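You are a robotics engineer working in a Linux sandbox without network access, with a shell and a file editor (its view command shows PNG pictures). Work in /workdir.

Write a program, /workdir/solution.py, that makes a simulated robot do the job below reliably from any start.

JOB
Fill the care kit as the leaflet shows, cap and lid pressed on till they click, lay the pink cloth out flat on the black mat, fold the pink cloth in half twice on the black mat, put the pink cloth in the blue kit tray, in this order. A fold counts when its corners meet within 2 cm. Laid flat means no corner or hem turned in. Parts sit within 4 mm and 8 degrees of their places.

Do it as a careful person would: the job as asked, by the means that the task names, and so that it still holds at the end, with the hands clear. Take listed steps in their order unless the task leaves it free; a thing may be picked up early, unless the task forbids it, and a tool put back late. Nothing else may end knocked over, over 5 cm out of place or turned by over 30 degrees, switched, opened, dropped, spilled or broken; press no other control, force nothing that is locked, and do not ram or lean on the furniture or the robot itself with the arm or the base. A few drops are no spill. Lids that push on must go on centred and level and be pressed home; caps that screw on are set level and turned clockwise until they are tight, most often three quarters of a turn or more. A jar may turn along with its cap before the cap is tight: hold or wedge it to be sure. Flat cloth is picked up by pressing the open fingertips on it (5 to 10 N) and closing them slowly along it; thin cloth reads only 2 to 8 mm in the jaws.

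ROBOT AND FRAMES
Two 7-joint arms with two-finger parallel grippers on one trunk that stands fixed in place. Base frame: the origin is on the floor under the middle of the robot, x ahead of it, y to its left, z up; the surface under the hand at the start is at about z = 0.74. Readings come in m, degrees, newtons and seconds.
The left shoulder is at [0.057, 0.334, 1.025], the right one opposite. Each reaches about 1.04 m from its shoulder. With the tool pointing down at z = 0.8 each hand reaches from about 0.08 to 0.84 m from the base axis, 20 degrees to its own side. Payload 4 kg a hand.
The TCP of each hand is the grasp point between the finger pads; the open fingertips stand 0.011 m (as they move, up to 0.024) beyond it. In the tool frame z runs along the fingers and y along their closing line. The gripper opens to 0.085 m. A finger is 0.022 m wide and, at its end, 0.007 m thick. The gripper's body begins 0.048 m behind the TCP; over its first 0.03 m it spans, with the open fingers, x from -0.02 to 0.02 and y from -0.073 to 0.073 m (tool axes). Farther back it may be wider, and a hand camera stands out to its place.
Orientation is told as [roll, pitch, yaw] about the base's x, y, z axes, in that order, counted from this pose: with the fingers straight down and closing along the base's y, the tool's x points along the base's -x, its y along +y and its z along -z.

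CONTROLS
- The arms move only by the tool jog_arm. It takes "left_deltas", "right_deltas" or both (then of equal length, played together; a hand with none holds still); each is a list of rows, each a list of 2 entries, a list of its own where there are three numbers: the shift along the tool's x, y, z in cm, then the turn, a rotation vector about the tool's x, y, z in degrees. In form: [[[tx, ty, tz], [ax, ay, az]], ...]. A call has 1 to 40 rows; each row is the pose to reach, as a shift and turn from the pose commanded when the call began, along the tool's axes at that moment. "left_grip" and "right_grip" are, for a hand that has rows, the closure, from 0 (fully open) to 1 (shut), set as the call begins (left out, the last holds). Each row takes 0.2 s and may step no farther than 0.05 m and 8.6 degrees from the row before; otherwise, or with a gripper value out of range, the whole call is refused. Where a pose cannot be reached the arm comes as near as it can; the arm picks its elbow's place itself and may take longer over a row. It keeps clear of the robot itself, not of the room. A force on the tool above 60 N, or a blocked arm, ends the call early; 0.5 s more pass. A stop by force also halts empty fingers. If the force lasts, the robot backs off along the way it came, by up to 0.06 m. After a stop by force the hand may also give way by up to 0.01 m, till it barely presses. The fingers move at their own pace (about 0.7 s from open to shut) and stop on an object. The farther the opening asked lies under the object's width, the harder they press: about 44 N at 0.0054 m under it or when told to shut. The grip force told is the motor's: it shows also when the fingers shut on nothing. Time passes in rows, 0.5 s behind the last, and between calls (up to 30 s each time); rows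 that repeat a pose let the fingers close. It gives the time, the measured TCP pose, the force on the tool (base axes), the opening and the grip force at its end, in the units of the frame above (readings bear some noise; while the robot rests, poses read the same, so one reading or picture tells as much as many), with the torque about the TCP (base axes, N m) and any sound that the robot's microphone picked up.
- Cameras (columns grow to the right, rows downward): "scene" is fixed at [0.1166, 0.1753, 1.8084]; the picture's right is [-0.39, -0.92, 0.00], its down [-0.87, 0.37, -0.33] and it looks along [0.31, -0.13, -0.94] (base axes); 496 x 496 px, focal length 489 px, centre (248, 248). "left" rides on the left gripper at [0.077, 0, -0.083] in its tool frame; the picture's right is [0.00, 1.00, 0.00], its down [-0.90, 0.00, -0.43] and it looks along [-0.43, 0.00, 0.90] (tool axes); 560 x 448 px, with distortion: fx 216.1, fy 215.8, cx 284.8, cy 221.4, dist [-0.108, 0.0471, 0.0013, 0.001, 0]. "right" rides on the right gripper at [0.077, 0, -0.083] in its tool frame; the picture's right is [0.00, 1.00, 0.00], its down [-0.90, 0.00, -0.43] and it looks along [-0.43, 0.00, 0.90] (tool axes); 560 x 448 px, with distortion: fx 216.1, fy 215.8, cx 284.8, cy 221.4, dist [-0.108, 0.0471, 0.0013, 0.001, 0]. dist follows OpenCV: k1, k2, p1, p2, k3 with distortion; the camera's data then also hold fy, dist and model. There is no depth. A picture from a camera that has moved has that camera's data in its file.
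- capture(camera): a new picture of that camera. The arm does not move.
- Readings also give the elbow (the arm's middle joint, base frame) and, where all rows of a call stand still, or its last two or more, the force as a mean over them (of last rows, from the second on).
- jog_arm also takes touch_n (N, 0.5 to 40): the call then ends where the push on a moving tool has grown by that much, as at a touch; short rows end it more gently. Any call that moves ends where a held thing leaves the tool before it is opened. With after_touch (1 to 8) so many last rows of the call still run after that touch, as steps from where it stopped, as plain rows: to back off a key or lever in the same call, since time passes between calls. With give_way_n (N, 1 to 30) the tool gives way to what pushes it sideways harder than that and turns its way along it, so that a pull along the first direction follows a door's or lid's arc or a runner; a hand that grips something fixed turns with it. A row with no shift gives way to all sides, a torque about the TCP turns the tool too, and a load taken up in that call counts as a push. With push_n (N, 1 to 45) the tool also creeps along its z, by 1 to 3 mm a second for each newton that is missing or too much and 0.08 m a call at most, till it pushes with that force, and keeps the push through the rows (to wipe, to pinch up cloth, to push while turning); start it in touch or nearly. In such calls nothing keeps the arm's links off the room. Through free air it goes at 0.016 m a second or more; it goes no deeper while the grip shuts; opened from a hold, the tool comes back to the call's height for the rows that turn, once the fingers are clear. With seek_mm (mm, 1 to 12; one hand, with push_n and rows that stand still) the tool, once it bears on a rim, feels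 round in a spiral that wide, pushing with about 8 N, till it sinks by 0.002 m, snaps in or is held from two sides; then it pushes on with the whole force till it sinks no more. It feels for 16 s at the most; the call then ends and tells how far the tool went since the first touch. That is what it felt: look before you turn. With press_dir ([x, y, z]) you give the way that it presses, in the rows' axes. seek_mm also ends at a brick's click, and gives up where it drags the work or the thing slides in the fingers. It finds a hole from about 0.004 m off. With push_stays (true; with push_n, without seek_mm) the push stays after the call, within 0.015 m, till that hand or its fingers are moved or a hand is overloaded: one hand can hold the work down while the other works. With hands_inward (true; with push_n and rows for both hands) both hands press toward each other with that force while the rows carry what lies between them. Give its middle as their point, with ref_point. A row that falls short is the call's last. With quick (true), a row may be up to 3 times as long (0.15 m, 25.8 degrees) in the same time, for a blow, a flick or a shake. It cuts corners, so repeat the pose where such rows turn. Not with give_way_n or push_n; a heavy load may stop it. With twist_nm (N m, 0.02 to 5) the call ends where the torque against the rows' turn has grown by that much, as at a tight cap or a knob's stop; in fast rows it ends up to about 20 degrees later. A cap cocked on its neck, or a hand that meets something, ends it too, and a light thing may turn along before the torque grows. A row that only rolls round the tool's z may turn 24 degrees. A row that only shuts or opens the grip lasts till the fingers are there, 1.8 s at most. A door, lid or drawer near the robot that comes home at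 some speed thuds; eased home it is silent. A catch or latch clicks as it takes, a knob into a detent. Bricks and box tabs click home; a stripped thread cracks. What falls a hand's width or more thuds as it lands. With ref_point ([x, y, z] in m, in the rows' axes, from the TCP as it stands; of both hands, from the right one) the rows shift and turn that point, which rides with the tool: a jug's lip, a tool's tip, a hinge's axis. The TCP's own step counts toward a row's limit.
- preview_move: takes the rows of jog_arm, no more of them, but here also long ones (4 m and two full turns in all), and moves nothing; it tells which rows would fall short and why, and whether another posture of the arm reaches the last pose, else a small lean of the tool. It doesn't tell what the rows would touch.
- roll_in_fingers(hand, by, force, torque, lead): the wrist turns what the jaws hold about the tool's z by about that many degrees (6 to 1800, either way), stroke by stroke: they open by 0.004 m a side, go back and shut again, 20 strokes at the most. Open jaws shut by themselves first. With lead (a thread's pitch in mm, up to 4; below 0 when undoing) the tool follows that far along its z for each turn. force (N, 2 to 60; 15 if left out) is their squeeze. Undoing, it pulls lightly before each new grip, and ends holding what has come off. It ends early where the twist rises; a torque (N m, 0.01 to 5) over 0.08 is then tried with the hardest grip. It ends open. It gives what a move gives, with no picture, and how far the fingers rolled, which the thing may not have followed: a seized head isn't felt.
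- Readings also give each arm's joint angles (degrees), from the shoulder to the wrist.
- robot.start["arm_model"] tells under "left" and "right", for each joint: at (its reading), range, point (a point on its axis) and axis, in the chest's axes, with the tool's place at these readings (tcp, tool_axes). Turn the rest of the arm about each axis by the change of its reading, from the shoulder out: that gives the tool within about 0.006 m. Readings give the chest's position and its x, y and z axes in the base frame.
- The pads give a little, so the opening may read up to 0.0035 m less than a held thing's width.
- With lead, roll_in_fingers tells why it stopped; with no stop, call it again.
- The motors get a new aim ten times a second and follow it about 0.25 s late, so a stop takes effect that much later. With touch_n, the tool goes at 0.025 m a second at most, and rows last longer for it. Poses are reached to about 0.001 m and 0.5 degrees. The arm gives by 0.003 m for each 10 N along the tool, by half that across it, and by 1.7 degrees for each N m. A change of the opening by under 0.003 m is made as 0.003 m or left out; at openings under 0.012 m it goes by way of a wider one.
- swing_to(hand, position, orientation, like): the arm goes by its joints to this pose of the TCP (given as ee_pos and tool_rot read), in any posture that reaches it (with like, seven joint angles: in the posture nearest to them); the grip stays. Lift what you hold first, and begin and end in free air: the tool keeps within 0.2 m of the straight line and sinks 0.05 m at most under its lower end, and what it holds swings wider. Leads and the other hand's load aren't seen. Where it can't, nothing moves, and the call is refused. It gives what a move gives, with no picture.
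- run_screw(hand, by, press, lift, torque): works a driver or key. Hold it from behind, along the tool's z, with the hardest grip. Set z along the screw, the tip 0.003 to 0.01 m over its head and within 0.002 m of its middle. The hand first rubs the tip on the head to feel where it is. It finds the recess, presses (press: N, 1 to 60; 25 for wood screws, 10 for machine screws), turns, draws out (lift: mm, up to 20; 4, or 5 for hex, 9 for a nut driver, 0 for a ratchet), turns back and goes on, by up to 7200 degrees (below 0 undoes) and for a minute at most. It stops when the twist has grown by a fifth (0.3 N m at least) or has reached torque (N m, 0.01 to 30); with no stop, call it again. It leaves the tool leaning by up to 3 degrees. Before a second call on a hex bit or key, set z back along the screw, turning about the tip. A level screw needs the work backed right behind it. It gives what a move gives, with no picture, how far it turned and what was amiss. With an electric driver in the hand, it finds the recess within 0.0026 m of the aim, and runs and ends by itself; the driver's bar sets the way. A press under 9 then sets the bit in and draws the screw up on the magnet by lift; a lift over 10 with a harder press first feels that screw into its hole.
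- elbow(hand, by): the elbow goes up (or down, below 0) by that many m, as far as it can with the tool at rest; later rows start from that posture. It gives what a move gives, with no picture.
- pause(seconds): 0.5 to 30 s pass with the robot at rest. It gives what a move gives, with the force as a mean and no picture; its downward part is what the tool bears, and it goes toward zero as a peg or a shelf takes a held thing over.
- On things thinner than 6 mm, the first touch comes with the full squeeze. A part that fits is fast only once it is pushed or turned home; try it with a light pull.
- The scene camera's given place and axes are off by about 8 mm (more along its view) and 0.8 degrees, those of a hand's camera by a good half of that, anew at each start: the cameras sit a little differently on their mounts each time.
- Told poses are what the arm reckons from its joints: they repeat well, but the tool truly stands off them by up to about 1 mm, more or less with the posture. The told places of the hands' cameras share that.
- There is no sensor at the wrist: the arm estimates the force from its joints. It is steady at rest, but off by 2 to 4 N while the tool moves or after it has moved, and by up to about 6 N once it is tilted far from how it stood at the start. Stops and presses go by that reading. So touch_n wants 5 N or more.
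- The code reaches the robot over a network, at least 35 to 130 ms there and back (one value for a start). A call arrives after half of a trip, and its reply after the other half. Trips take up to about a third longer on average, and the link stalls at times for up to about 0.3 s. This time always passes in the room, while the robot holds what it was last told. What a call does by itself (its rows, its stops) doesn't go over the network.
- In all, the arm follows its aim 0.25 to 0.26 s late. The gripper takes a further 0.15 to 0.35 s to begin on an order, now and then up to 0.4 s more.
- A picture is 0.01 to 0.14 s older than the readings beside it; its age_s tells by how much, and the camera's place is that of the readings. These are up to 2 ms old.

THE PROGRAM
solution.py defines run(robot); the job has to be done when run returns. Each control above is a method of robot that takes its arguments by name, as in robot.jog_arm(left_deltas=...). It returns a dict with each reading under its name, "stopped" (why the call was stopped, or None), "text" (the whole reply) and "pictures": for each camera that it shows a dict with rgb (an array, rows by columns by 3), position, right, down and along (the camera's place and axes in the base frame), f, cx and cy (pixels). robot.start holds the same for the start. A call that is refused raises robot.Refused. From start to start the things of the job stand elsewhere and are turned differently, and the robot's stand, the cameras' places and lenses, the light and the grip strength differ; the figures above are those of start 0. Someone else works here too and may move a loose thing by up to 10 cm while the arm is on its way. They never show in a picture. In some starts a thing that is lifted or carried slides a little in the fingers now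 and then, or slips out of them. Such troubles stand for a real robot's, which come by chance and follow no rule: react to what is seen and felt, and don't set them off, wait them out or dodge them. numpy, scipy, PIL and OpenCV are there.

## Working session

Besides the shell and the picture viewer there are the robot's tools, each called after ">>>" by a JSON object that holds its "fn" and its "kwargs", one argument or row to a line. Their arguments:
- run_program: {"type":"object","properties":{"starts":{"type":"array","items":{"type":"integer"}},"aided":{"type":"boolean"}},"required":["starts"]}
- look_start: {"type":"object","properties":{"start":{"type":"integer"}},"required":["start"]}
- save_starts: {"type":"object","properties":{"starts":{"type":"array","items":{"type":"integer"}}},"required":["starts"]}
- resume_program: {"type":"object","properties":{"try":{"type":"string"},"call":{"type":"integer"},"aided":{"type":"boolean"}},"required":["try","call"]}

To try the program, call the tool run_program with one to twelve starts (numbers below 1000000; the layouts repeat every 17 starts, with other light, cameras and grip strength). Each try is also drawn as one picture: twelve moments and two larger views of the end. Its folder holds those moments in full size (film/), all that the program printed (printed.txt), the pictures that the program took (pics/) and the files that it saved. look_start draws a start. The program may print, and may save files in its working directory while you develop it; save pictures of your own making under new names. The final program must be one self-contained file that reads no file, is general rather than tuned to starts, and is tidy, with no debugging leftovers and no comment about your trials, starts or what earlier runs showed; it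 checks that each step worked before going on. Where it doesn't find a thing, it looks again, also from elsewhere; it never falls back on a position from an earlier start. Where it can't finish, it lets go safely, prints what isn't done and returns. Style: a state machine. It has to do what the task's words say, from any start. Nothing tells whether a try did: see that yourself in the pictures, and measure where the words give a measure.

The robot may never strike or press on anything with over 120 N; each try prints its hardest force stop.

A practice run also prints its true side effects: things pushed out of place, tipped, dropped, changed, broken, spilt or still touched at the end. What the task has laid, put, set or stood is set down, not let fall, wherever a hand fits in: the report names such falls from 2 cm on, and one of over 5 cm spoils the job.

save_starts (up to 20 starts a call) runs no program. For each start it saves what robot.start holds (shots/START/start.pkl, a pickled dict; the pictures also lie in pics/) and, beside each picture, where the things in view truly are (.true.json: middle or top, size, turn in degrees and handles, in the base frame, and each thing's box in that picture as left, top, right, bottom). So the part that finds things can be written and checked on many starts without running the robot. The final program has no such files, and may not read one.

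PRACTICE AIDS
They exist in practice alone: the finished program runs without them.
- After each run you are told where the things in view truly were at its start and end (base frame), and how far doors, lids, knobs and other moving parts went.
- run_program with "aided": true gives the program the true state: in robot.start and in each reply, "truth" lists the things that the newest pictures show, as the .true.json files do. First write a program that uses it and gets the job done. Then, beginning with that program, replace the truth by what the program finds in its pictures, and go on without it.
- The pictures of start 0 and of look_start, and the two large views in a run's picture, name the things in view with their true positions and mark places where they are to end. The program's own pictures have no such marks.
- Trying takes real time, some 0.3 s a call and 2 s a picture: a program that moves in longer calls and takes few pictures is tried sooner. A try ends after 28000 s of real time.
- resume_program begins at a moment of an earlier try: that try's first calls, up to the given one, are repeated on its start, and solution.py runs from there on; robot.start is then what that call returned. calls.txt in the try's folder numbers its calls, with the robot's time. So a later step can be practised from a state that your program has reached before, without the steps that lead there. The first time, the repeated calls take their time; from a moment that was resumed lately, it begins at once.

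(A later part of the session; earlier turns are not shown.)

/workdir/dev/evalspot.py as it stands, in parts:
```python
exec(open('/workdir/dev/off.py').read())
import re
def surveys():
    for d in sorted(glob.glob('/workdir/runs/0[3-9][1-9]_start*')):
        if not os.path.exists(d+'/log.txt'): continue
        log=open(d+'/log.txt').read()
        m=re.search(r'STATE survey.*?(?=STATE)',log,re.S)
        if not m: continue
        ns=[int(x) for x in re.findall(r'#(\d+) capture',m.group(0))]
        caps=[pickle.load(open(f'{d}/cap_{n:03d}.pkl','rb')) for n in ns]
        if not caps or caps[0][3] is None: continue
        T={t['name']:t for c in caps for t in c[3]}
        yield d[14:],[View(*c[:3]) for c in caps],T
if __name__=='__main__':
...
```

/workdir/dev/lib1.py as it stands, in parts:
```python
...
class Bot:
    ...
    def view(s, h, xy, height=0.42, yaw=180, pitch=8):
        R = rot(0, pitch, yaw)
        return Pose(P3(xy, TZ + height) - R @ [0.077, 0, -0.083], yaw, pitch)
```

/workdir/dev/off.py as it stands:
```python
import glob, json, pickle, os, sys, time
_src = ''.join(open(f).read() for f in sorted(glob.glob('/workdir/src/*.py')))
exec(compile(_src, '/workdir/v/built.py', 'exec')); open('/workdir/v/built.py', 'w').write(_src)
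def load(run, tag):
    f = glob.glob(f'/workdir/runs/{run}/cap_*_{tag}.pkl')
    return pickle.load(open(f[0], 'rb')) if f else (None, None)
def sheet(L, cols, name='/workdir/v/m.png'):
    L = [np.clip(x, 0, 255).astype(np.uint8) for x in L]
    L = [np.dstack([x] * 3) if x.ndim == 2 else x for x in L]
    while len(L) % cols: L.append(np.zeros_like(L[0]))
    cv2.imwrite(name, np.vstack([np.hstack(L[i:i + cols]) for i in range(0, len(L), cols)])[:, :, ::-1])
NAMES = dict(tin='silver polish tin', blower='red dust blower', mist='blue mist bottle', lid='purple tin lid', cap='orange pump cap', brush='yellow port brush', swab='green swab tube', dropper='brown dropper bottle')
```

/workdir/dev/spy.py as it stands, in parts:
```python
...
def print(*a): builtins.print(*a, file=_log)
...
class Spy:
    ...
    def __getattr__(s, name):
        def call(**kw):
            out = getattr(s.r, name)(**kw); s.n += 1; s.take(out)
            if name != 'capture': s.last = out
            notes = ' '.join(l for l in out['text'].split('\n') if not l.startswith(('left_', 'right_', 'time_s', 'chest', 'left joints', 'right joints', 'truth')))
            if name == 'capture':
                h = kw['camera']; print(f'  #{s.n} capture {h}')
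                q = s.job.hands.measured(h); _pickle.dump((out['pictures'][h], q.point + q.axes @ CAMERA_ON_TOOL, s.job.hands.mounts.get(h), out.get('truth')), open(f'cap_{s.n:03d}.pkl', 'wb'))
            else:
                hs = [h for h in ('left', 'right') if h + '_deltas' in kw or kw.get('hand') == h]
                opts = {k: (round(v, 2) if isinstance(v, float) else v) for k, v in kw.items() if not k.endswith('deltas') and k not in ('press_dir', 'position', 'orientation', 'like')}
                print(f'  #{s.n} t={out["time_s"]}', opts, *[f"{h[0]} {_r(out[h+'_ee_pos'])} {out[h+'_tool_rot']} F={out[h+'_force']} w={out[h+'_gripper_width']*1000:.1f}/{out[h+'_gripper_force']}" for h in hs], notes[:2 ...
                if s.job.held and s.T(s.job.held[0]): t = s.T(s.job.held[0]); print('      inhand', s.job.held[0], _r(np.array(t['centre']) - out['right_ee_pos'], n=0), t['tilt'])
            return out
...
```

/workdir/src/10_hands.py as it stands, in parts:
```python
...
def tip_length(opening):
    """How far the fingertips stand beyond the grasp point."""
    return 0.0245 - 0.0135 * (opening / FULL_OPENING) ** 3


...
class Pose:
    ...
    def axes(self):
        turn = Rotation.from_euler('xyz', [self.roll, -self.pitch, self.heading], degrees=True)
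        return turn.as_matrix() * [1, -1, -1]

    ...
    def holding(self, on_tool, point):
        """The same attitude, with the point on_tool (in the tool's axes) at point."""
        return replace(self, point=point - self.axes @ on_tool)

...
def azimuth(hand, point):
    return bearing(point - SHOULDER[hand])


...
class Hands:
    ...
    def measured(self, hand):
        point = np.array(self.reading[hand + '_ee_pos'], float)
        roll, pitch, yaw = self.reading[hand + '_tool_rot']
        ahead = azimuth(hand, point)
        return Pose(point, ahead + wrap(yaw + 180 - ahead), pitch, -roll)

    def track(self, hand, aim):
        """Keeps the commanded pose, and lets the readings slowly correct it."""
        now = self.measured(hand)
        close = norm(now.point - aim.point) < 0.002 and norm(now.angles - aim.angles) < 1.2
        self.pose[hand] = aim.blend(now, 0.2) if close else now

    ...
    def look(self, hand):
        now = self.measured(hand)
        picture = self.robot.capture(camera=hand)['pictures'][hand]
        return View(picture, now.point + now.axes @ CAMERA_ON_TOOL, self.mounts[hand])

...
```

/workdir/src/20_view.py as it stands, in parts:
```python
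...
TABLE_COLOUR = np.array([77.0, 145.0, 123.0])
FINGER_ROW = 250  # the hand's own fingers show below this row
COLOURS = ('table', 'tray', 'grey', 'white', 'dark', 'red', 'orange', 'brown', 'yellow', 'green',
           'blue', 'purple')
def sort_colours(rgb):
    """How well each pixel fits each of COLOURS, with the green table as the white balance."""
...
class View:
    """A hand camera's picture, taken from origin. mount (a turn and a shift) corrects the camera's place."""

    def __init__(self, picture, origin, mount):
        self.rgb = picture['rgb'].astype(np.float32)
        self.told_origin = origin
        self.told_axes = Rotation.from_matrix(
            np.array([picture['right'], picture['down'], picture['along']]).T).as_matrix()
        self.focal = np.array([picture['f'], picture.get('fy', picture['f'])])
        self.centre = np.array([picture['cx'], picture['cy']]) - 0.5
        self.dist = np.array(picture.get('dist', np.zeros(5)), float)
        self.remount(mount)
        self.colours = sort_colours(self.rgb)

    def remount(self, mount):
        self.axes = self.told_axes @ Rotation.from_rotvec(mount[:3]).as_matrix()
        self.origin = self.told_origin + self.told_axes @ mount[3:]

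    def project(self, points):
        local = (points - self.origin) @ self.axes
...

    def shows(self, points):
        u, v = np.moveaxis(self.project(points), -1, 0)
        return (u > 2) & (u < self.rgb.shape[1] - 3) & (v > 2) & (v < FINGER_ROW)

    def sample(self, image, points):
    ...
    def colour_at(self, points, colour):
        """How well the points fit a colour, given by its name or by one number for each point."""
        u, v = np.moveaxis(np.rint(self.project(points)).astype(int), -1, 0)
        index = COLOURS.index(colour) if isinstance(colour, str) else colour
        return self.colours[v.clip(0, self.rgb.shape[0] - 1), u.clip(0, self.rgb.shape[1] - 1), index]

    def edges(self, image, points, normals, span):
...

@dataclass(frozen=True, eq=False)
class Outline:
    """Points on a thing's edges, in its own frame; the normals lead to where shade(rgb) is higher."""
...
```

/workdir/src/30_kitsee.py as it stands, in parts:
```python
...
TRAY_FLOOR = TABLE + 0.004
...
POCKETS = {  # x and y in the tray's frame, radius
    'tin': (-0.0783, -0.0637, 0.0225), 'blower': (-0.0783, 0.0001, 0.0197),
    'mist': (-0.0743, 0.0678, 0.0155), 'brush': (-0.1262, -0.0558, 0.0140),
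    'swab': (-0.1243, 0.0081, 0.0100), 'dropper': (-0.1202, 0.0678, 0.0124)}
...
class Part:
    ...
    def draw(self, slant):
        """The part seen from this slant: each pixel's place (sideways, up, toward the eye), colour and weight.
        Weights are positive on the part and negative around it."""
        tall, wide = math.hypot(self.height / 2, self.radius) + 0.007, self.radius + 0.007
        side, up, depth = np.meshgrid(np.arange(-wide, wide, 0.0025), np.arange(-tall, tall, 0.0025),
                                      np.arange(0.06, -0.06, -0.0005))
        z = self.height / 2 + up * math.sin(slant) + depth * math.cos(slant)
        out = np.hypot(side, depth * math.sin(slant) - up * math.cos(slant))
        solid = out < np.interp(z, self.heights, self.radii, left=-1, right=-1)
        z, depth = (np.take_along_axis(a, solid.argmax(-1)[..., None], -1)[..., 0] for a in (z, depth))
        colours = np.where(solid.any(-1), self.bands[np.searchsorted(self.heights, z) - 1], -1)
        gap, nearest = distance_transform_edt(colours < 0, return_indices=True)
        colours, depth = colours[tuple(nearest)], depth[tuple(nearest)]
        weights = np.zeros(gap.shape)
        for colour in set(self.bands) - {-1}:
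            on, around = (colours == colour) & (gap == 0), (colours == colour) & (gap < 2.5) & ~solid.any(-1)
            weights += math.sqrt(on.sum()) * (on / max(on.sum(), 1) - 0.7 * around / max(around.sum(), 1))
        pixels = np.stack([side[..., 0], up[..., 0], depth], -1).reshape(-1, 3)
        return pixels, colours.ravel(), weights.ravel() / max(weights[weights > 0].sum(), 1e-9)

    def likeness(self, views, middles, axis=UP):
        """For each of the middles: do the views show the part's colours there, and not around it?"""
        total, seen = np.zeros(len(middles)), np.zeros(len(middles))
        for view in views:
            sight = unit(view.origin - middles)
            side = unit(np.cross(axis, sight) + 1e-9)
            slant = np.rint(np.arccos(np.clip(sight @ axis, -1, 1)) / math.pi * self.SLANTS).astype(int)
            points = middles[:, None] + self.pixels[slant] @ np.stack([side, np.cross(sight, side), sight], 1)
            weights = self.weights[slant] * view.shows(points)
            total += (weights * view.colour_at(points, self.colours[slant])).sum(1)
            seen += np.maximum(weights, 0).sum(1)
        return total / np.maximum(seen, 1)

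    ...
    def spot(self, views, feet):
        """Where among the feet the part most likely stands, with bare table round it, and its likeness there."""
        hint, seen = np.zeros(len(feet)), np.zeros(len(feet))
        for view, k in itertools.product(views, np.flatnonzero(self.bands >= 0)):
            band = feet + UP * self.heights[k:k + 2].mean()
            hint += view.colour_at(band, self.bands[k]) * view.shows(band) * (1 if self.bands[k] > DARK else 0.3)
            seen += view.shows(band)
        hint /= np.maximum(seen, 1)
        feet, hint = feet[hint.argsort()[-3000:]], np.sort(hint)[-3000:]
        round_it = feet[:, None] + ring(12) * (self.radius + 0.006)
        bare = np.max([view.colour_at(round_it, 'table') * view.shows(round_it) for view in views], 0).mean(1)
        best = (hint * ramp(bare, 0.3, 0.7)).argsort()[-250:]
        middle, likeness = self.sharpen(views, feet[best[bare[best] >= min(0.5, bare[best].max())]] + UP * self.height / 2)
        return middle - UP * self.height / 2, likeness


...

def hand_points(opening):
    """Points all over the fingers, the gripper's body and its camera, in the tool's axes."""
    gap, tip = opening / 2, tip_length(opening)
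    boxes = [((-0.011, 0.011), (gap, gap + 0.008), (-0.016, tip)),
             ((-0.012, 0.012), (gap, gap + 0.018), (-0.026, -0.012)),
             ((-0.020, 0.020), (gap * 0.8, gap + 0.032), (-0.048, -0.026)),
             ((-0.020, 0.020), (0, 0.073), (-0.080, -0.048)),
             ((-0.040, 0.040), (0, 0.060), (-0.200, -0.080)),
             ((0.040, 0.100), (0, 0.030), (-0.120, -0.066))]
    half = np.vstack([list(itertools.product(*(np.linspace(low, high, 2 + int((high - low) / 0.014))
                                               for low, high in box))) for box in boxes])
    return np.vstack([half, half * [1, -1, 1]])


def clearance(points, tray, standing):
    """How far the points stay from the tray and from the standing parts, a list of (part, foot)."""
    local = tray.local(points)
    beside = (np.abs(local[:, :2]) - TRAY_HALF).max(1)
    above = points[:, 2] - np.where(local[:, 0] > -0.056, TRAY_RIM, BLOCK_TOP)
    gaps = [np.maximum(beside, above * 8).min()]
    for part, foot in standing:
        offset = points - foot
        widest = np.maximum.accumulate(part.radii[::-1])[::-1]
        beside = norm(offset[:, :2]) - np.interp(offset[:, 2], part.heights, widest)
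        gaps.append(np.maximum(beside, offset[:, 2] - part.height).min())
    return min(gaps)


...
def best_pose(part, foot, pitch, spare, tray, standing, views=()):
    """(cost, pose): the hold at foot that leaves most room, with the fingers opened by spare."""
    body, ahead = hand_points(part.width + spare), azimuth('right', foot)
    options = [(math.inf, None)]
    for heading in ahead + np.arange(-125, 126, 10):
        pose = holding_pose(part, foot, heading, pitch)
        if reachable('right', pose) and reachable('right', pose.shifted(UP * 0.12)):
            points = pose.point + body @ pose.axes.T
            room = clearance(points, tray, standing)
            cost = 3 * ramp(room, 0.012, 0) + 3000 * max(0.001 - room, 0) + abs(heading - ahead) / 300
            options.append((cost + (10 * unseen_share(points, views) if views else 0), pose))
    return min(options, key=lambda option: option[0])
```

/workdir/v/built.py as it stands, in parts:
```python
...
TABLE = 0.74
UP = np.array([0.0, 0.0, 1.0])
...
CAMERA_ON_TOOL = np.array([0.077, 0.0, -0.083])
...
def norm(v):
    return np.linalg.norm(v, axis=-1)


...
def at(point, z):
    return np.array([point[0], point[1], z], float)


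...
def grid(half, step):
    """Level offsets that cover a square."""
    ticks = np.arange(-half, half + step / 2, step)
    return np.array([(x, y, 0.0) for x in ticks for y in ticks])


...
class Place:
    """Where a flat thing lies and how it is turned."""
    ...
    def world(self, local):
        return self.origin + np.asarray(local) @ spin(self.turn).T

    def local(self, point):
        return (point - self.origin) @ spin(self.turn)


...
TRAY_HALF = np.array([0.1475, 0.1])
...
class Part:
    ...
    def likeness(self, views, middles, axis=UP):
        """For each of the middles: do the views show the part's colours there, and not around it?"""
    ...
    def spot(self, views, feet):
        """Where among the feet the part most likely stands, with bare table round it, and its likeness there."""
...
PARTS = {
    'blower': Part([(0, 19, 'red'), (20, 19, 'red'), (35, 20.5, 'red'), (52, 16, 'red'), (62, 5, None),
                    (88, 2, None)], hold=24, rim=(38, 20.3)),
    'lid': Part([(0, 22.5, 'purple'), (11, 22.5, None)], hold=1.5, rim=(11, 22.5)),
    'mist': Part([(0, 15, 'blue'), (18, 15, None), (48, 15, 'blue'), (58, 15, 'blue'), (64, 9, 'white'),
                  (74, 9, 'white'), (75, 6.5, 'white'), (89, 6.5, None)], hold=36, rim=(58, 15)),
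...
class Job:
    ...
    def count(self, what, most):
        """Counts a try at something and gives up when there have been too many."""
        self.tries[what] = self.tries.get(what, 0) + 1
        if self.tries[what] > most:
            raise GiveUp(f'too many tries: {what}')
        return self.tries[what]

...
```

```bash
cd /workdir && cat > /tmp/a.py <<'E'
__name__='x'
exec(open('/workdir/dev/evalspot.py').read())
L=[]
for d,views,T in surveys():
    if not d.endswith(('t9','t12','t10','t5')): continue
    tray=Place(at(T['blue kit tray']['centre'],TABLE))
    feet = tray.origin + [0.08, -0.15, 0] + grid(0.36, 0.004)
    feet = feet[(np.abs(tray.local(feet)[:, :2]) > TRAY_HALF + 0.005).any(1)]
    part=PARTS['tin']; c=at(T[NAMES['tin']]['centre'],TABLE)
    f2,l2=part.spot(views,feet[norm(feet-c)>part.radius+.008]); print(d,f2.round(3),tray.local(f2).round(3),l2,[bool(v.shows(f2+UP*.015)) for v in views])
    v=max(views,key=lambda v:part.likeness([v],(f2+UP*.015)[None])[0])
    im=v.rgb.copy(); cv2.circle(im,tuple(v.project(f2+UP*.03).astype(int)),20,(255,0,0),1); L.append(im[:300])
sheet(L,2)
E
python3 /tmp/a.py
```

```text
032_start10 [ 0.784 -0.412  0.74 ] [ 0.309 -0.202  0.   ] 0.6172335944189471 [False, True, True, False]
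032_start12 [ 0.784 -0.267  0.74 ] [ 0.309 -0.157  0.   ] 0.6678278665119964 [False, True, True, False]
032_start5 [ 0.876 -0.301  0.74 ] [ 0.301 -0.141  0.   ] 0.6028768345318708 [False, True, True, False]
032_start9 [ 0.896 -0.259  0.74 ] [ 0.321 -0.149  0.   ] 0.7900345955298164 [False, True, True, False]
```

View /workdir/v/m.png

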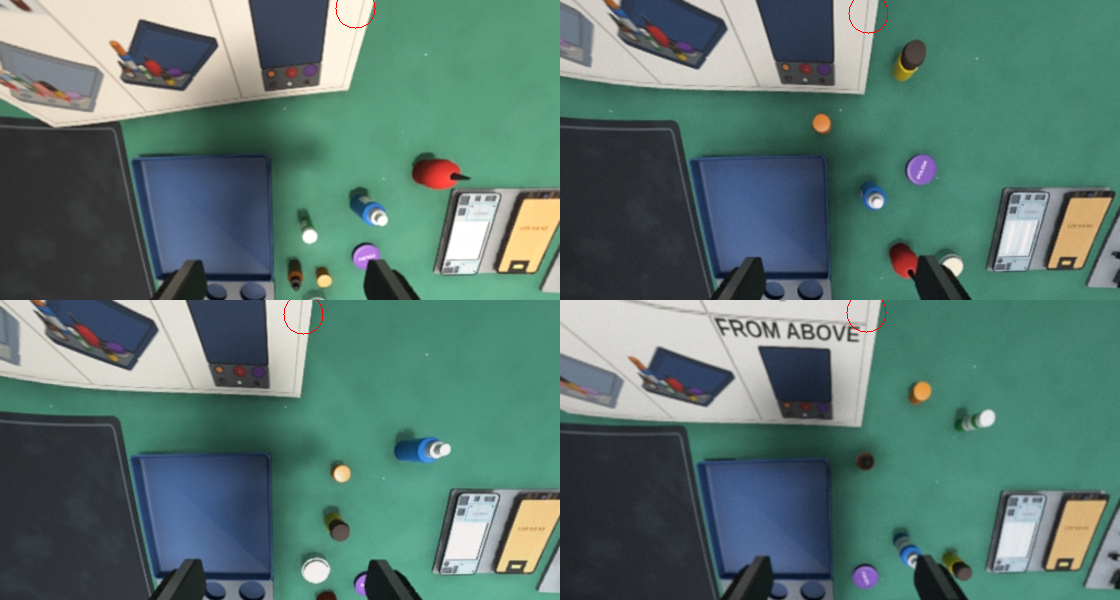

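```bash
cd /workdir && python3 - <<'E'
p='/workdir/src/30_kitsee.py'; s=open(p).read()
s=s.replace("""            weights = self.weights[slant] * view.shows(points)
            total += (weights * view.colour_at(points, self.colours[slant])).sum(1)
            seen += np.maximum(weights, 0).sum(1)
""","""            whole = (view.shows(points) | (self.weights[slant] == 0)).all(1)
            total += whole * (self.weights[slant] * view.colour_at(points, self.colours[slant])).sum(1)
            seen += whole
""")
s=s.replace("- 0.7 * around","- 0.9 * around")
open(p,'w').write(s)
E
python3 dev/evalspot.py
```

```text
start0 blo 0.84 /0.26bl lid 0.83 /0.00-- mis 0.63 /0.31sw cap 0.70 /0.27ti tin 0.73 /0.32-- bru 0.75 /0.27dr swa 0.62 /0.31ti dro 0.61 /0.40br
start10 blo 0.87 /0.28bl lid 0.78 /0.00ca mis 0.65 /0.39-- cap 0.59 /0.32ti tin 0.80 /0.37-- bru 0.66 /0.25dr swa 0.70 /0.32ti dro 0.62 /0.38br
start11 blo 0.23!/0.11bl lid 0.81 /0.00ti mis 0.19!/0.38-- cap 0.83 /0.36ti tin 0.79 /0.35-- bru 0.72 /0.24dr swa 0.68 /0.34ti dro 0.62 /0.37ca
start12 blo 0.87 /0.19bl lid 0.85 /0.00-- mis 0.76 /0.29-- cap 0.92 /0.30ti tin 0.72 /0.34-- bru 0.84 /0.20-- swa 0.68 /0.35ti dro 0.43!/0.43ca
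start3 blo 0.80 /0.19bl lid 0.72 /0.00-- mis 0.72 /0.36sw cap 0.79 /0.32ti tin 0.84 /0.33-- bru 0.72 /0.23dr swa 0.83 /0.31ti dro 0.62 /0.35br
start4 blo 0.83 /0.21bl lid 0.72 /0.00-- mis 0.77 /0.39-- cap 0.65 /0.35dr tin 0.84 /0.34ca bru 0.75 /0.20-- swa 0.64 /0.27ti dro 0.38!/0.38br
start5 blo 0.82 /0.18bl lid 0.78 /0.00-- mis 0.67 /0.40-- cap 0.72 /0.25ti tin 0.77 /0.36-- bru 0.77 /0.21-- swa 0.33!/0.33ti dro 0.27!/0.27ca
start6 blo 0.83 /0.19bl lid 0.80 /0.00-- mis 0.61 /0.28ti cap 0.73 /0.29ti tin 0.85 /0.35-- bru 0.68 /0.23dr swa 0.49 /0.37ti dro 0.60 /0.34ca
start9 blo 0.72 /0.00-- lid 0.80 /0.00-- mis 0.65 /0.36sw cap 0.78 /0.33ti tin 0.75!/0.31-- bru 0.73 /0.31dr swa 0.67 /0.31ti dro 0.60 /0.39br
```

```bash
cd /workdir && python3 - <<'E'
p='/workdir/src/30_kitsee.py'; s=open(p).read()
a=s.index("def hand_points(opening):"); b=s.index("def clearance(")
s=s[:a]+s[b:]
s=s.replace("body, ahead = hand_points(part.width + spare), azimuth('right', foot)","body, ahead = np.vstack(hand_pieces(part.width + spare)), azimuth('right', foot)")
s=s.replace("""            whole = (view.shows(points) | (self.weights[slant] == 0)).all(1)
            total += whole * (self.weights[slant] * view.colour_at(points, self.colours[slant])).sum(1)
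            seen += whole
""","""            weights = self.weights[slant]
            whole = (np.abs(weights) * view.shows(points)).sum(1) > 0.9 * np.abs(weights).sum(1)
            total += whole * (weights * view.colour_at(points, self.colours[slant])).sum(1)
            seen += whole
""")
open(p,'w').write(s)
p='/workdir/src/10_hands.py'; s=open(p).read()
s=s.replace('''@dataclass(frozen=True, eq=False)
class Pose:''','''def hand_pieces(opening):
    """Points all over each piece of the hand (fingers, body, wrist, camera), in the tool's axes."""
    gap, tip = opening / 2, tip_length(opening)
    boxes = [((-0.011, 0.011), (gap, gap + 0.008), (-0.016, tip)),
             ((-0.012, 0.012), (gap, gap + 0.018), (-0.026, -0.012)),
             ((-0.020, 0.020), (gap * 0.8, gap + 0.032), (-0.048, -0.026)),
             ((-0.020, 0.020), (0, 0.073), (-0.080, -0.048)),
             ((-0.040, 0.040), (0, 0.060), (-0.200, -0.080)),
             ((0.040, 0.100), (0, 0.030), (-0.120, -0.066))]
    halves = [np.array(list(itertools.product(*(np.linspace(low, high, 2 + int((high - low) / 0.014))
                                                for low, high in box)))) for box in boxes]
    return [half * [1, side, 1] for half in halves for side in (1, -1)]


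@dataclass(frozen=True, eq=False)
class Pose:''')
s=s.replace("""        now = self.measured(hand)
        picture = self.robot.capture(camera=hand)['pictures'][hand]
        return View(picture, now.point + now.axes @ CAMERA_ON_TOOL, self.mounts[hand])""","""        picture = self.robot.capture(camera=hand)['pictures'][hand]
        return View(picture, self.measured(hand), self.opening(hand), self.mounts[hand])""")
open(p,'w').write(s)
p='/workdir/src/20_view.py'; s=open(p).read()
s=s.replace("FINGER_ROW = 250  # the hand's own fingers show below this row\n","")
s=s.replace('''    """A hand camera's picture, taken from origin. mount (a turn and a shift) corrects the camera's place."""

    def __init__(self, picture, origin, mount):
        self.rgb = picture['rgb'].astype(np.float32)
        self.told_origin = origin
''','''    """A picture by the camera of the hand at pose. mount (a turn and a shift) corrects the camera's place."""

    def __init__(self, picture, pose, opening, mount):
        self.rgb = picture['rgb'].astype(np.float32)
        self.told_origin = pose.point + pose.axes @ CAMERA_ON_TOOL
''')
s=s.replace('''        self.colours = sort_colours(self.rgb)
''','''        self.colours = sort_colours(self.rgb)
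        hidden = np.pad(np.zeros(np.subtract(self.rgb.shape[:2], 2), np.uint8), 1, constant_values=1)
        for piece in hand_pieces(opening)[:8]:
            pixels = self.project(pose.point + piece @ pose.axes.T)
            cv2.fillConvexPoly(hidden, cv2.convexHull(pixels.astype(np.int32)), 1)
        self.free = cv2.dilate(hidden, np.ones((9, 9))) == 0
''')
s=s.replace('''    def shows(self, points):
        u, v = np.moveaxis(self.project(points), -1, 0)
        return (u > 2) & (u < self.rgb.shape[1] - 3) & (v > 2) & (v < FINGER_ROW)
''','''    def pixels(self, points):
        u, v = np.moveaxis(np.rint(self.project(points).clip(-1, 1e4)).astype(int), -1, 0)
        return v.clip(0, self.rgb.shape[0] - 1), u.clip(0, self.rgb.shape[1] - 1)

    def shows(self, points):
        return self.free[self.pixels(points)]
''')
s=s.replace('''        u, v = np.moveaxis(np.rint(self.project(points)).astype(int), -1, 0)
        index = COLOURS.index(colour) if isinstance(colour, str) else colour
        return self.colours[v.clip(0, self.rgb.shape[0] - 1), u.clip(0, self.rgb.shape[1] - 1), index]
''','''        return self.colours[(*self.pixels(points), COLOURS.index(colour) if isinstance(colour, str) else colour)]
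''')
open(p,'w').write(s)
p='/workdir/dev/spy.py'; s=open(p).read()
s=s.replace("_pickle.dump((out['pictures'][h], q.point + q.axes @ CAMERA_ON_TOOL, s.job.hands.mounts.get(h), out.get('truth'))","_pickle.dump((out['pictures'][h], (q.point, *q.angles), s.job.hands.opening(h), s.job.hands.mounts.get(h), out.get('truth'))")
open(p,'w').write(s)
p='/workdir/dev/off.py'; s=open(p).read()
s+='''
def cap(d, n, opening=0.085):
    """(View, truth dict) of capture n of run folder d"""
    c = pickle.load(open(f'/workdir/runs/{d}/cap_{n:03d}.pkl', 'rb'))
    if len(c) == 4:
        pic, o, m, t = c
        A = np.array([pic['right'], pic['down'], pic['along']]).T @ np.array([[0, 1, 0], [-.9026, 0, -.4305], [-.4305, 0, .9026]])
        r, p, h = Rotation.from_matrix(A * [1, -1, -1]).as_euler('xyz', degrees=True)
        pose = Pose(o, h, -p, r).holding(CAMERA_ON_TOOL, o)
    else:
        pic, q, opening, m, t = c; pose = Pose(*q)
    return View(pic, pose, opening, m), {x['name']: x for x in t or []}
'''
open(p,'w').write(s)
p='/workdir/dev/evalspot.py'; s=open(p).read()
s=s.replace("""        caps=[pickle.load(open(f'{d}/cap_{n:03d}.pkl','rb')) for n in ns]
        if not caps or caps[0][3] is None: continue
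        T={t['name']:t for c in caps for t in c[3]}
        yield d[14:],[View(*c[:3]) for c in caps],T""","""        caps=[cap(d[14:],n) for n in ns]
        if not caps or not caps[0][1]: continue
        T={k:t for c in caps for k,t in c[1].items()}
        yield d[14:],[c[0] for c in caps],T""")
open(p,'w').write(s)
E
cat > /tmp/a.py <<'E'
exec(open('/workdir/dev/off.py').read())
L=[]
for d,n,w in (('032_start4',15,.085),('031_start0',29,.044),('031_start0',47,.049),('032_start9',17,.085)):
    v,T=cap(d,n,w); im=v.rgb.copy(); im[~v.free]=im[~v.free]*.7+[70,0,0]; L.append(im)
sheet(L,2)
E
python3 /tmp/a.py; python3 dev/evalspot.py
```

```text
start0 blo 0.80 /0.22-- lid 0.83 /0.00-- mis 0.63 /0.13-- cap 0.72 /0.28ti tin 0.75 /0.32-- bru 0.76 /0.26dr swa 0.62 /0.21-- dro 0.59 /0.40br
start10 blo 0.87 /0.24-- lid 0.79 /0.00ca mis 0.65 /0.31sw cap 0.58 /0.32ti tin 0.82 /0.37-- bru 0.67 /0.23dr swa 0.70 /0.27ti dro 0.63 /0.35br
start11 blo 0.40!/0.24-- lid 0.81 /0.00-- mis 0.63!/0.19-- cap 0.80 /0.32ti tin 0.78 /0.35-- bru 0.73 /0.22dr swa 0.64 /0.19-- dro 0.59 /0.37ca
start12 blo 0.87 /0.20-- lid 0.85 /0.00-- mis 0.76 /0.22sw cap 0.92 /0.28ti tin 0.76 /0.28-- bru 0.84 /0.21-- swa 0.69 /0.29ti dro 0.51 /0.43ca
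start3 blo 0.80 /0.24-- lid 0.74 /0.00-- mis 0.72 /0.36sw cap 0.79 /0.30ti tin 0.88 /0.32-- bru 0.72 /0.20-- swa 0.83 /0.25ti dro 0.62 /0.35br
start4 blo 0.83 /0.22-- lid 0.74 /0.00-- mis 0.77 /0.24sw cap 0.62 /0.38-- tin 0.84 /0.50-- bru 0.73 /0.20-- swa 0.67 /0.34-- dro 0.35!/0.35br
start5 blo 0.80 /0.21-- lid 0.78 /0.00-- mis 0.67 /0.17-- cap 0.72 /0.28ti tin 0.76 /0.36-- bru 0.77 /0.21-- swa 0.51 /0.29ti dro 0.27!/0.27ca
start6 blo 0.83 /0.22-- lid 0.79 /0.00-- mis 0.60 /0.30sw cap 0.76 /0.29ti tin 0.35!/0.35-- bru 0.67 /0.23dr swa 0.61 /0.37ti dro 0.60 /0.34ca
start9 blo 0.69 /0.31-- lid 0.79 /0.00-- mis 0.65 /0.36sw cap 0.78 /0.32ti tin 0.75!/0.32-- bru 0.69 /0.31dr swa 0.67 /0.20-- dro 0.60 /0.37br
```

View /workdir/v/m.png

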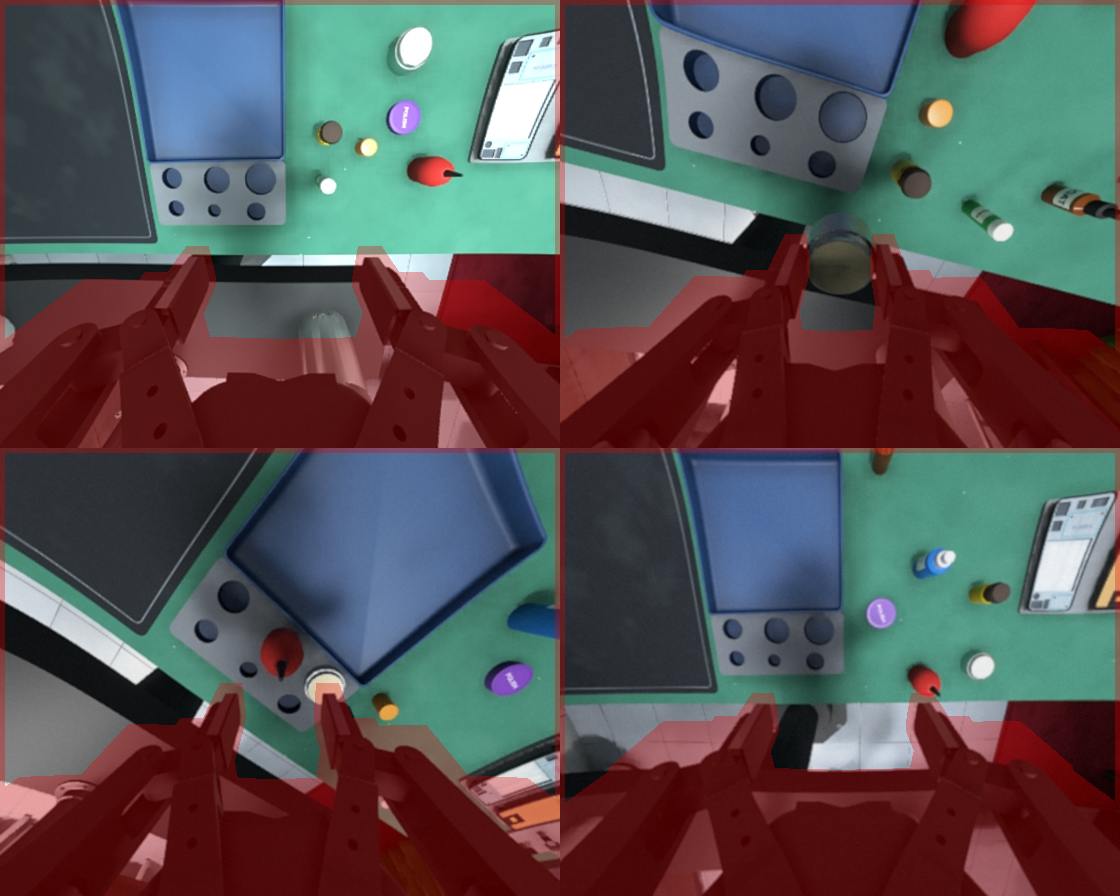

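```bash
cd /workdir && python3 - <<'E'
p='/workdir/src/30_kitsee.py'; s=open(p).read()
s=s.replace("""        feet, hint = feet[hint.argsort()[-3000:]], np.sort(hint)[-3000:]
""","""        likely = hint >= hint.max() / 4
        feet, hint = feet[likely], hint[likely]
""")
open(p,'w').write(s)
E
time python3 dev/evalspot.py
cat > /tmp/a.py <<'E'
__name__='x'
exec(open('/workdir/dev/evalspot.py').read())
for d,views,T in surveys():
    if not d.endswith(('t6',)): continue
    tray=Place(at(T['blue kit tray']['centre'],TABLE))
    P=PARTS
    seat=lambda n: at(tray.world(POCKETS[n]),TRAY_FLOOR)
    st=[(P[n],seat(n)) for n in ('tin','blower','mist','brush')]+[(P['lid'],seat('tin')+UP*.024),(P['cap'],seat('mist')+UP*.066)]
    foot=at(T[NAMES['swab']]['centre'],TABLE)
    for pitch in range(-36,37,8):
        a=best_pose(P['swab'],foot,pitch,.016,tray,st,views); b=best_pose(P['swab'],seat('swab'),pitch,.008,tray,st)
        print(pitch,round(a[0],2),a[1] and a[1].heading.__round__(),round(b[0],2),b[1] and round(b[1].heading))
E
python3 /tmp/a.py
```

```text
start0 blo 0.80 /0.22-- lid 0.83 /0.12-- mis 0.63 /0.13-- cap 0.72 /0.28ti tin 0.75 /0.32-- bru 0.76 /0.26dr swa 0.62 /0.20-- dro 0.59 /0.22ca
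start10 blo 0.87 /0.24-- lid 0.79 /0.12-- mis 0.65 /0.31sw cap 0.58 /0.32ti tin 0.82 /0.34-- bru 0.67 /0.23dr swa 0.70 /0.27ti dro 0.63 /0.10bl
start11 blo 0.40!/0.24-- lid 0.81 /0.14-- mis 0.63!/0.19-- cap 0.80 /0.32ti tin 0.78 /0.35-- bru 0.73 /0.22dr swa 0.64 /0.17-- dro 0.59 /0.37ca
start12 blo 0.87 /0.20-- lid 0.85 /0.11-- mis 0.76 /0.10-- cap 0.92 /0.28ti tin 0.76 /0.34-- bru 0.84 /0.21-- swa 0.69 /0.18-- dro 0.51 /0.43ca
start3 blo 0.80 /0.24-- lid 0.74 /0.13-- mis 0.72 /0.36sw cap 0.79 /0.30ti tin 0.88 /0.32-- bru 0.72 /0.20-- swa 0.83 /0.25ti dro 0.62 /0.35br
start4 blo 0.83 /0.22-- lid 0.74 /0.11-- mis 0.77 /0.24sw cap 0.62 /0.38-- tin 0.84 /0.49-- bru 0.73 /0.20-- swa 0.67 /0.34-- dro 0.28!/0.35br
start5 blo 0.80 /0.21-- lid 0.78 /0.11-- mis 0.67 /0.09mi cap 0.72 /0.28ti tin 0.76 /0.36-- bru 0.77 /0.21-- swa 0.51 /0.29ti dro 0.27!/0.27ca
start6 blo 0.83 /0.22-- lid 0.79 /0.11-- mis 0.60 /0.30sw cap 0.76 /0.29ti tin 0.85 /0.35-- bru 0.67 /0.23dr swa 0.61 /0.37ti dro 0.60 /0.34ca
start9 blo 0.69 /0.31-- lid 0.79 /0.11-- mis 0.65 /0.36sw cap 0.78 /0.33ti tin 0.75!/0.32-- bru 0.69 /0.31dr swa 0.67 /0.20-- dro 0.60 /0.37br
-36 0.41 -4 0.63 155
-28 1.32 -4 0.47 155
-20 2.86 -4 0.42 155
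-12 4.38 -4 0.08 5
-4 5.82 -4 0.05 15
4 6.89 -14 0.08 5
12 7.17 -134 0.08 5
20 6.21 -134 0.08 5
28 5.11 -134 0.12 -5
36 3.87 -134 0.12 -5
real	0m41.207s
user	0m39.780s
sys	0m1.573s
```

```bash
cd /workdir && cat > dev/inhand.py <<'E'
import re,glob,sys,numpy as np
for f in sorted(glob.glob(f'/workdir/runs/{sys.argv[1]}_*/log.txt')):
    L=open(f).read().split('\n'); D={}
    for i,l in enumerate(L):
        m=re.match(r'\s+inhand (\w+) (\[.*\]) (\S+)',l)
        if m: D.setdefault(m[1],[]).append(eval(m[2])+[float(m[3])])
    out=[]
    for k,v in D.items():
        v=np.array(v); 
        if np.ptp(v[:,2])>2.5 or v[:,3].max()>3: out.append((k,v[:,2:].tolist()))
    t='\n'.join(L)
    print(f.split('/')[-2],out,'seeks',t.count('seek_mm'),'snaps',t.count('snap'),set(re.findall(r'heard: [\w ,]+',t)))
E
python3 dev/inhand.py 032; grep -h -A3 "STATE let_go" runs/032_*/log.txt >/dev/null; for s in 5 9 10; do awk '/STATE let_go/{f=1} /STATE pick/{f=0} f&&/sharpen|measure/{print}' runs/032_start$s/log.txt | sed -E "s/np.float64//; s/\[[0-9.]+, [-0-9.]+, [0-9.]+\] //; s/ z \[.*tilt 0//; s/sharpen|measure|err|[(')]//g" | tr -s ' ' | tr -d '\n'; echo; done
```

```text
032_start10 [] seeks 0 snaps 2 {'heard: snap', 'heard: snap stopped in row 8 '}
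032_start11 [] seeks 0 snaps 0 set()
032_start12 [('brush', [[-6.0, 0.0], [-6.0, 0.0], [-6.0, 0.0], [-10.0, 0.0]])] seeks 0 snaps 2 {'heard: snap'}
032_start3 [] seeks 0 snaps 0 set()
032_start4 [('cap', [[-129.0, 0.0], [-131.0, 0.0], [-111.0, 0.0], [-111.0, 0.0], [-111.0, 0.0], [-110.0, 0.0]]), ('brush', [[-15.0, 4.0], [-13.0, 1.0], [-14.0, 1.0], [-14.0, 0.0]])] seeks 0 snaps 1 {'heard: snap stopped in row 8 '}
032_start5 [] seeks 0 snaps 2 {'heard: snap'}
032_start6 [] seeks 1 snaps 2 {'heard: snap'}
032_start9 [('lid', [[-18.0, 0.0], [-19.0, 0.0], [-18.0, 0.0], [-16.0, 0.0], [-15.0, 0.0]])] seeks 1 snaps 2 {'heard: snap'}
 tin [-3.0, -0.1], 0.75 tin [-1.0, 1.9], 0.77 tin [-1.5, 0.4] blower [-4.7, -1.8], 0.89 blower [-1.4, 0.2], 0.98 blower [-1.1, 0.7] mist [-6.5, -0.8], 0.55 mist [0.2, 0.5], 0.8 mist [-0.6, 0.3] lid [-2.4, 0.1], 0.94 lid [-1.0, 0.8], 0.89 lid [-1.0, 0.8] cap [-4.1, -1.0], 0.85 cap [-0.7, -0.3], 0.91 cap [-0.9, 0.2] brush [-4.5, 0.2], 0.67 brush [-6.5, 0.3], 0.54 brush [-1.5, 1.0] swab [-4.6, 0.6], 0.43 swab [0.7, 1.3], 0.71 swab [-0.6, 0.8] dropper [-0.7, -1.0], 0.68 dropper [-0.7, 1.0], 0.4 dropper [-1.1, 0.5]
 tin [-1.6, -4.0], 0.89 tin [-0.3, -0.6], 0.81 tin [-0.2, -0.4] blower [-3.8, -6.6], 0.93 blower [-1.2, -0.6], 0.33 blower [-1.1, -0.8] mist [-6.2, -2.6], 0.38 mist [-1.6, 0.1], 0.79 mist [-0.7, -0.4] lid [-1.8, -1.8], 0.94 lid [-1.2, 0.2], 0.87 lid [-0.5, -0.1] cap [-3.7, -3.1], 0.41 cap [0.2, -1.1], 0.96 cap [-0.6, -1.0] brush [-3.3, -1.3], 0.64 brush [-4.7, -1.3], 0.56 brush [-0.2, 0.2] swab [-4.3, -3.0], 0.21 swab [-0.3, 0.4], 0.64 swab [-0.6, -0.5] dropper [-2.5, -2.4], 0.63 dropper [-0.5, -0.4], 0.88 dropper [-0.5, -0.5]
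 tin [-2.6, -0.5], 0.6 tin [0.0, 1.5], 0.77 tin [-0.1, 0.3] blower [-3.8, -2.2], 0.89 blower [-0.5, -0.2], 0.97 blower [0.0, 0.3] mist [-5.7, -1.9], 0.53 mist [0.3, 0.1], 0.78 mist [-0.3, 0.4] lid [-0.7, -0.3], 0.95 lid [-0.7, 1.1], 0.9 lid [0.0, 0.7] cap [-4.9, -1.1], 0.71 cap [0.5, 0.2], 0.88 cap [-0.1, 0.6] brush [-3.1, -1.0], 0.64 brush [-5.7, -1.7], 0.54 brush [-0.7, 0.4] swab [-5.2, 0.4], 0.38 swab [0.9, 0.4], 0.75 swab [-0.2, 0.1] dropper [-2.2, 0.4], 0.68 dropper [0.5, 0.4], 0.91 dropper [0.1, 0.3]
```

```bash
cd /workdir && cat > /tmp/a.py <<'E'
exec(open('/workdir/dev/off.py').read())
import re
R={n:[] for n in PARTS}; L=[]
for d in sorted(glob.glob('runs/032_*')):
    log=open(d+'/log.txt').read()
    for m in re.finditer(r"w=([\d.]+)/[\d.]+ *\n  #(\d+) capture right\n[^\n]*\n[^\n]*\n    measure (\w+) (\[[^]]*\]) err (\[[^]]*\])",log):
        v,T=cap(d[5:],int(m[2]),float(m[1])/1000); n=m[3]; f=np.array(eval(m[4]))/1000
        if norm(np.array(eval(m[5])))>3: continue
        p=PARTS[n]; l=p.likeness([v],(f+UP*p.height/2)[None])[0]; R[n].append(round(l,2))
        if l<.45 and len(L)<12:
            u=v.project(f+UP*p.height/2).astype(int); L.append(cv2.resize(cv2.copyMakeBorder(v.rgb,40,40,40,40,0)[u[1]:u[1]+80,u[0]:u[0]+80],None,fx=2,fy=2,interpolation=cv2.INTER_CUBIC))
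for n in R: print(n,sorted(map(float,R[n])))
sheet(L,6)
E
python3 /tmp/a.py
```

```text
Traceback (most recent call last):
  File "/tmp/a.py", line 11, in <module>
    u=v.project(f+UP*p.height/2).astype(int); L.append(cv2.resize(cv2.copyMakeBorder(v.rgb,40,40,40,40,0)[u[1]:u[1]+80,u[0]:u[0]+80],None,fx=2,fy=2,interpolation=cv2.INTER_CUBIC))
                                                       ~~~~~~~~~~^^^^^^^^^^^^^^^^^^^^^^^^^^^^^^^^^^^^^^^^^^^^^^^^^^^^^^^^^^^^^^^^^^^^^^^^^^^^^^^^^^^^^^^^^^^^^^^^^^^^^^^^^^^^^^^^^
cv2.error: OpenCV(4.12.0) /io/opencv/modules/imgproc/src/resize.cpp:4208: error: (-215:Assertion failed) !ssize.empty() in function 'resize'
```

View /workdir/v/m.png

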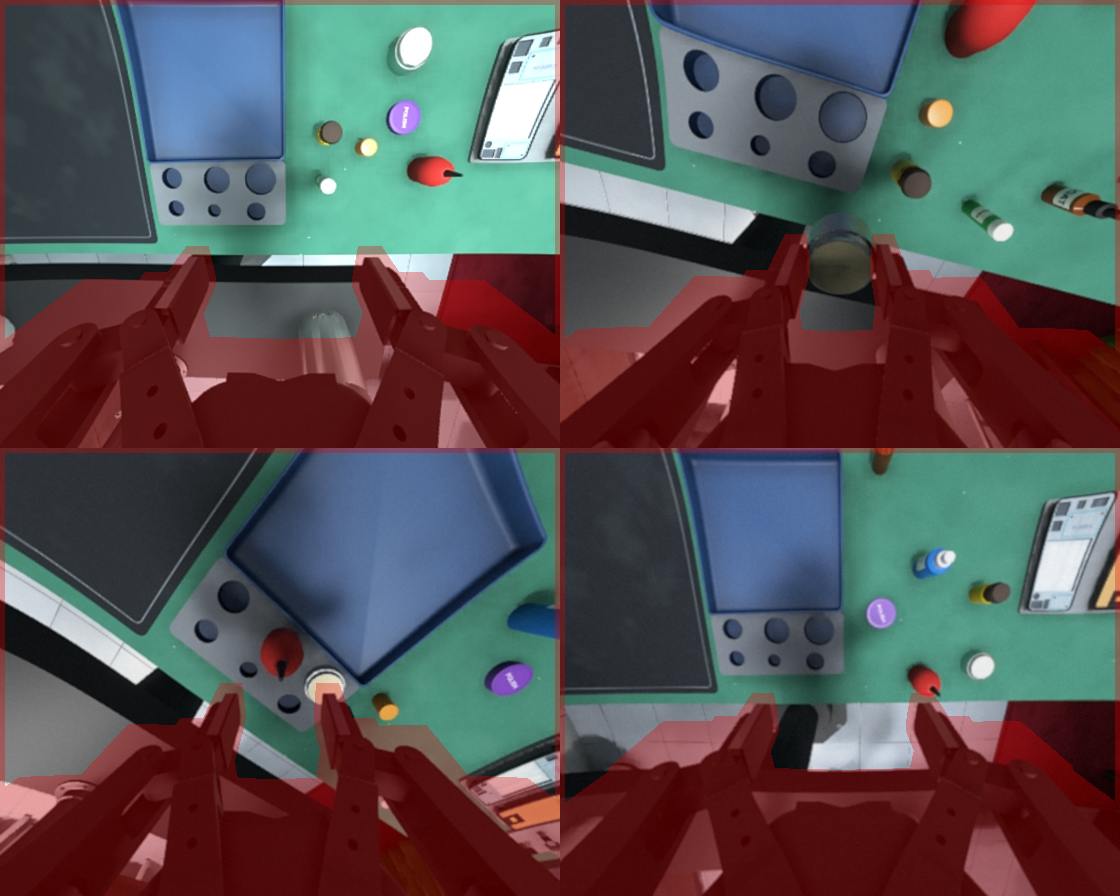

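```bash
cd /workdir && sed -i 's/if l<.45 and len(L)<12:/if l<.45 and len(L)<12 and v.shows(f):/' /tmp/a.py && python3 /tmp/a.py
```

```text
blower [0.0, 0.96, 0.96, 0.97, 0.98, 0.98, 0.98, 0.98, 0.98, 0.98, 0.98, 0.98, 0.99, 0.99, 0.99, 0.99]
lid [0.81, 0.83, 0.86, 0.87, 0.87, 0.89, 0.89, 0.9, 0.91, 0.92, 0.92, 0.95]
mist [0.45, 0.72, 0.73, 0.74, 0.74, 0.77, 0.77, 0.77, 0.77, 0.77, 0.78, 0.78, 0.79, 0.79, 0.79]
cap [0.19, 0.31, 0.66, 0.71, 0.76, 0.9, 0.9, 0.92, 0.94, 0.94, 0.96]
tin [0.65, 0.67, 0.68, 0.72, 0.72, 0.75, 0.78, 0.82, 0.84, 0.9, 0.92, 0.93, 0.94, 0.95, 0.95, 0.98]
brush [0.26, 0.29, 0.31, 0.32, 0.36, 0.36, 0.81, 0.87, 0.89, 0.89, 0.91, 0.91]
swab [0.51, 0.57, 0.6, 0.66, 0.66, 0.88, 0.9, 0.96]
dropper [0.0, 0.0, 0.86, 0.87, 0.89, 0.9]
```

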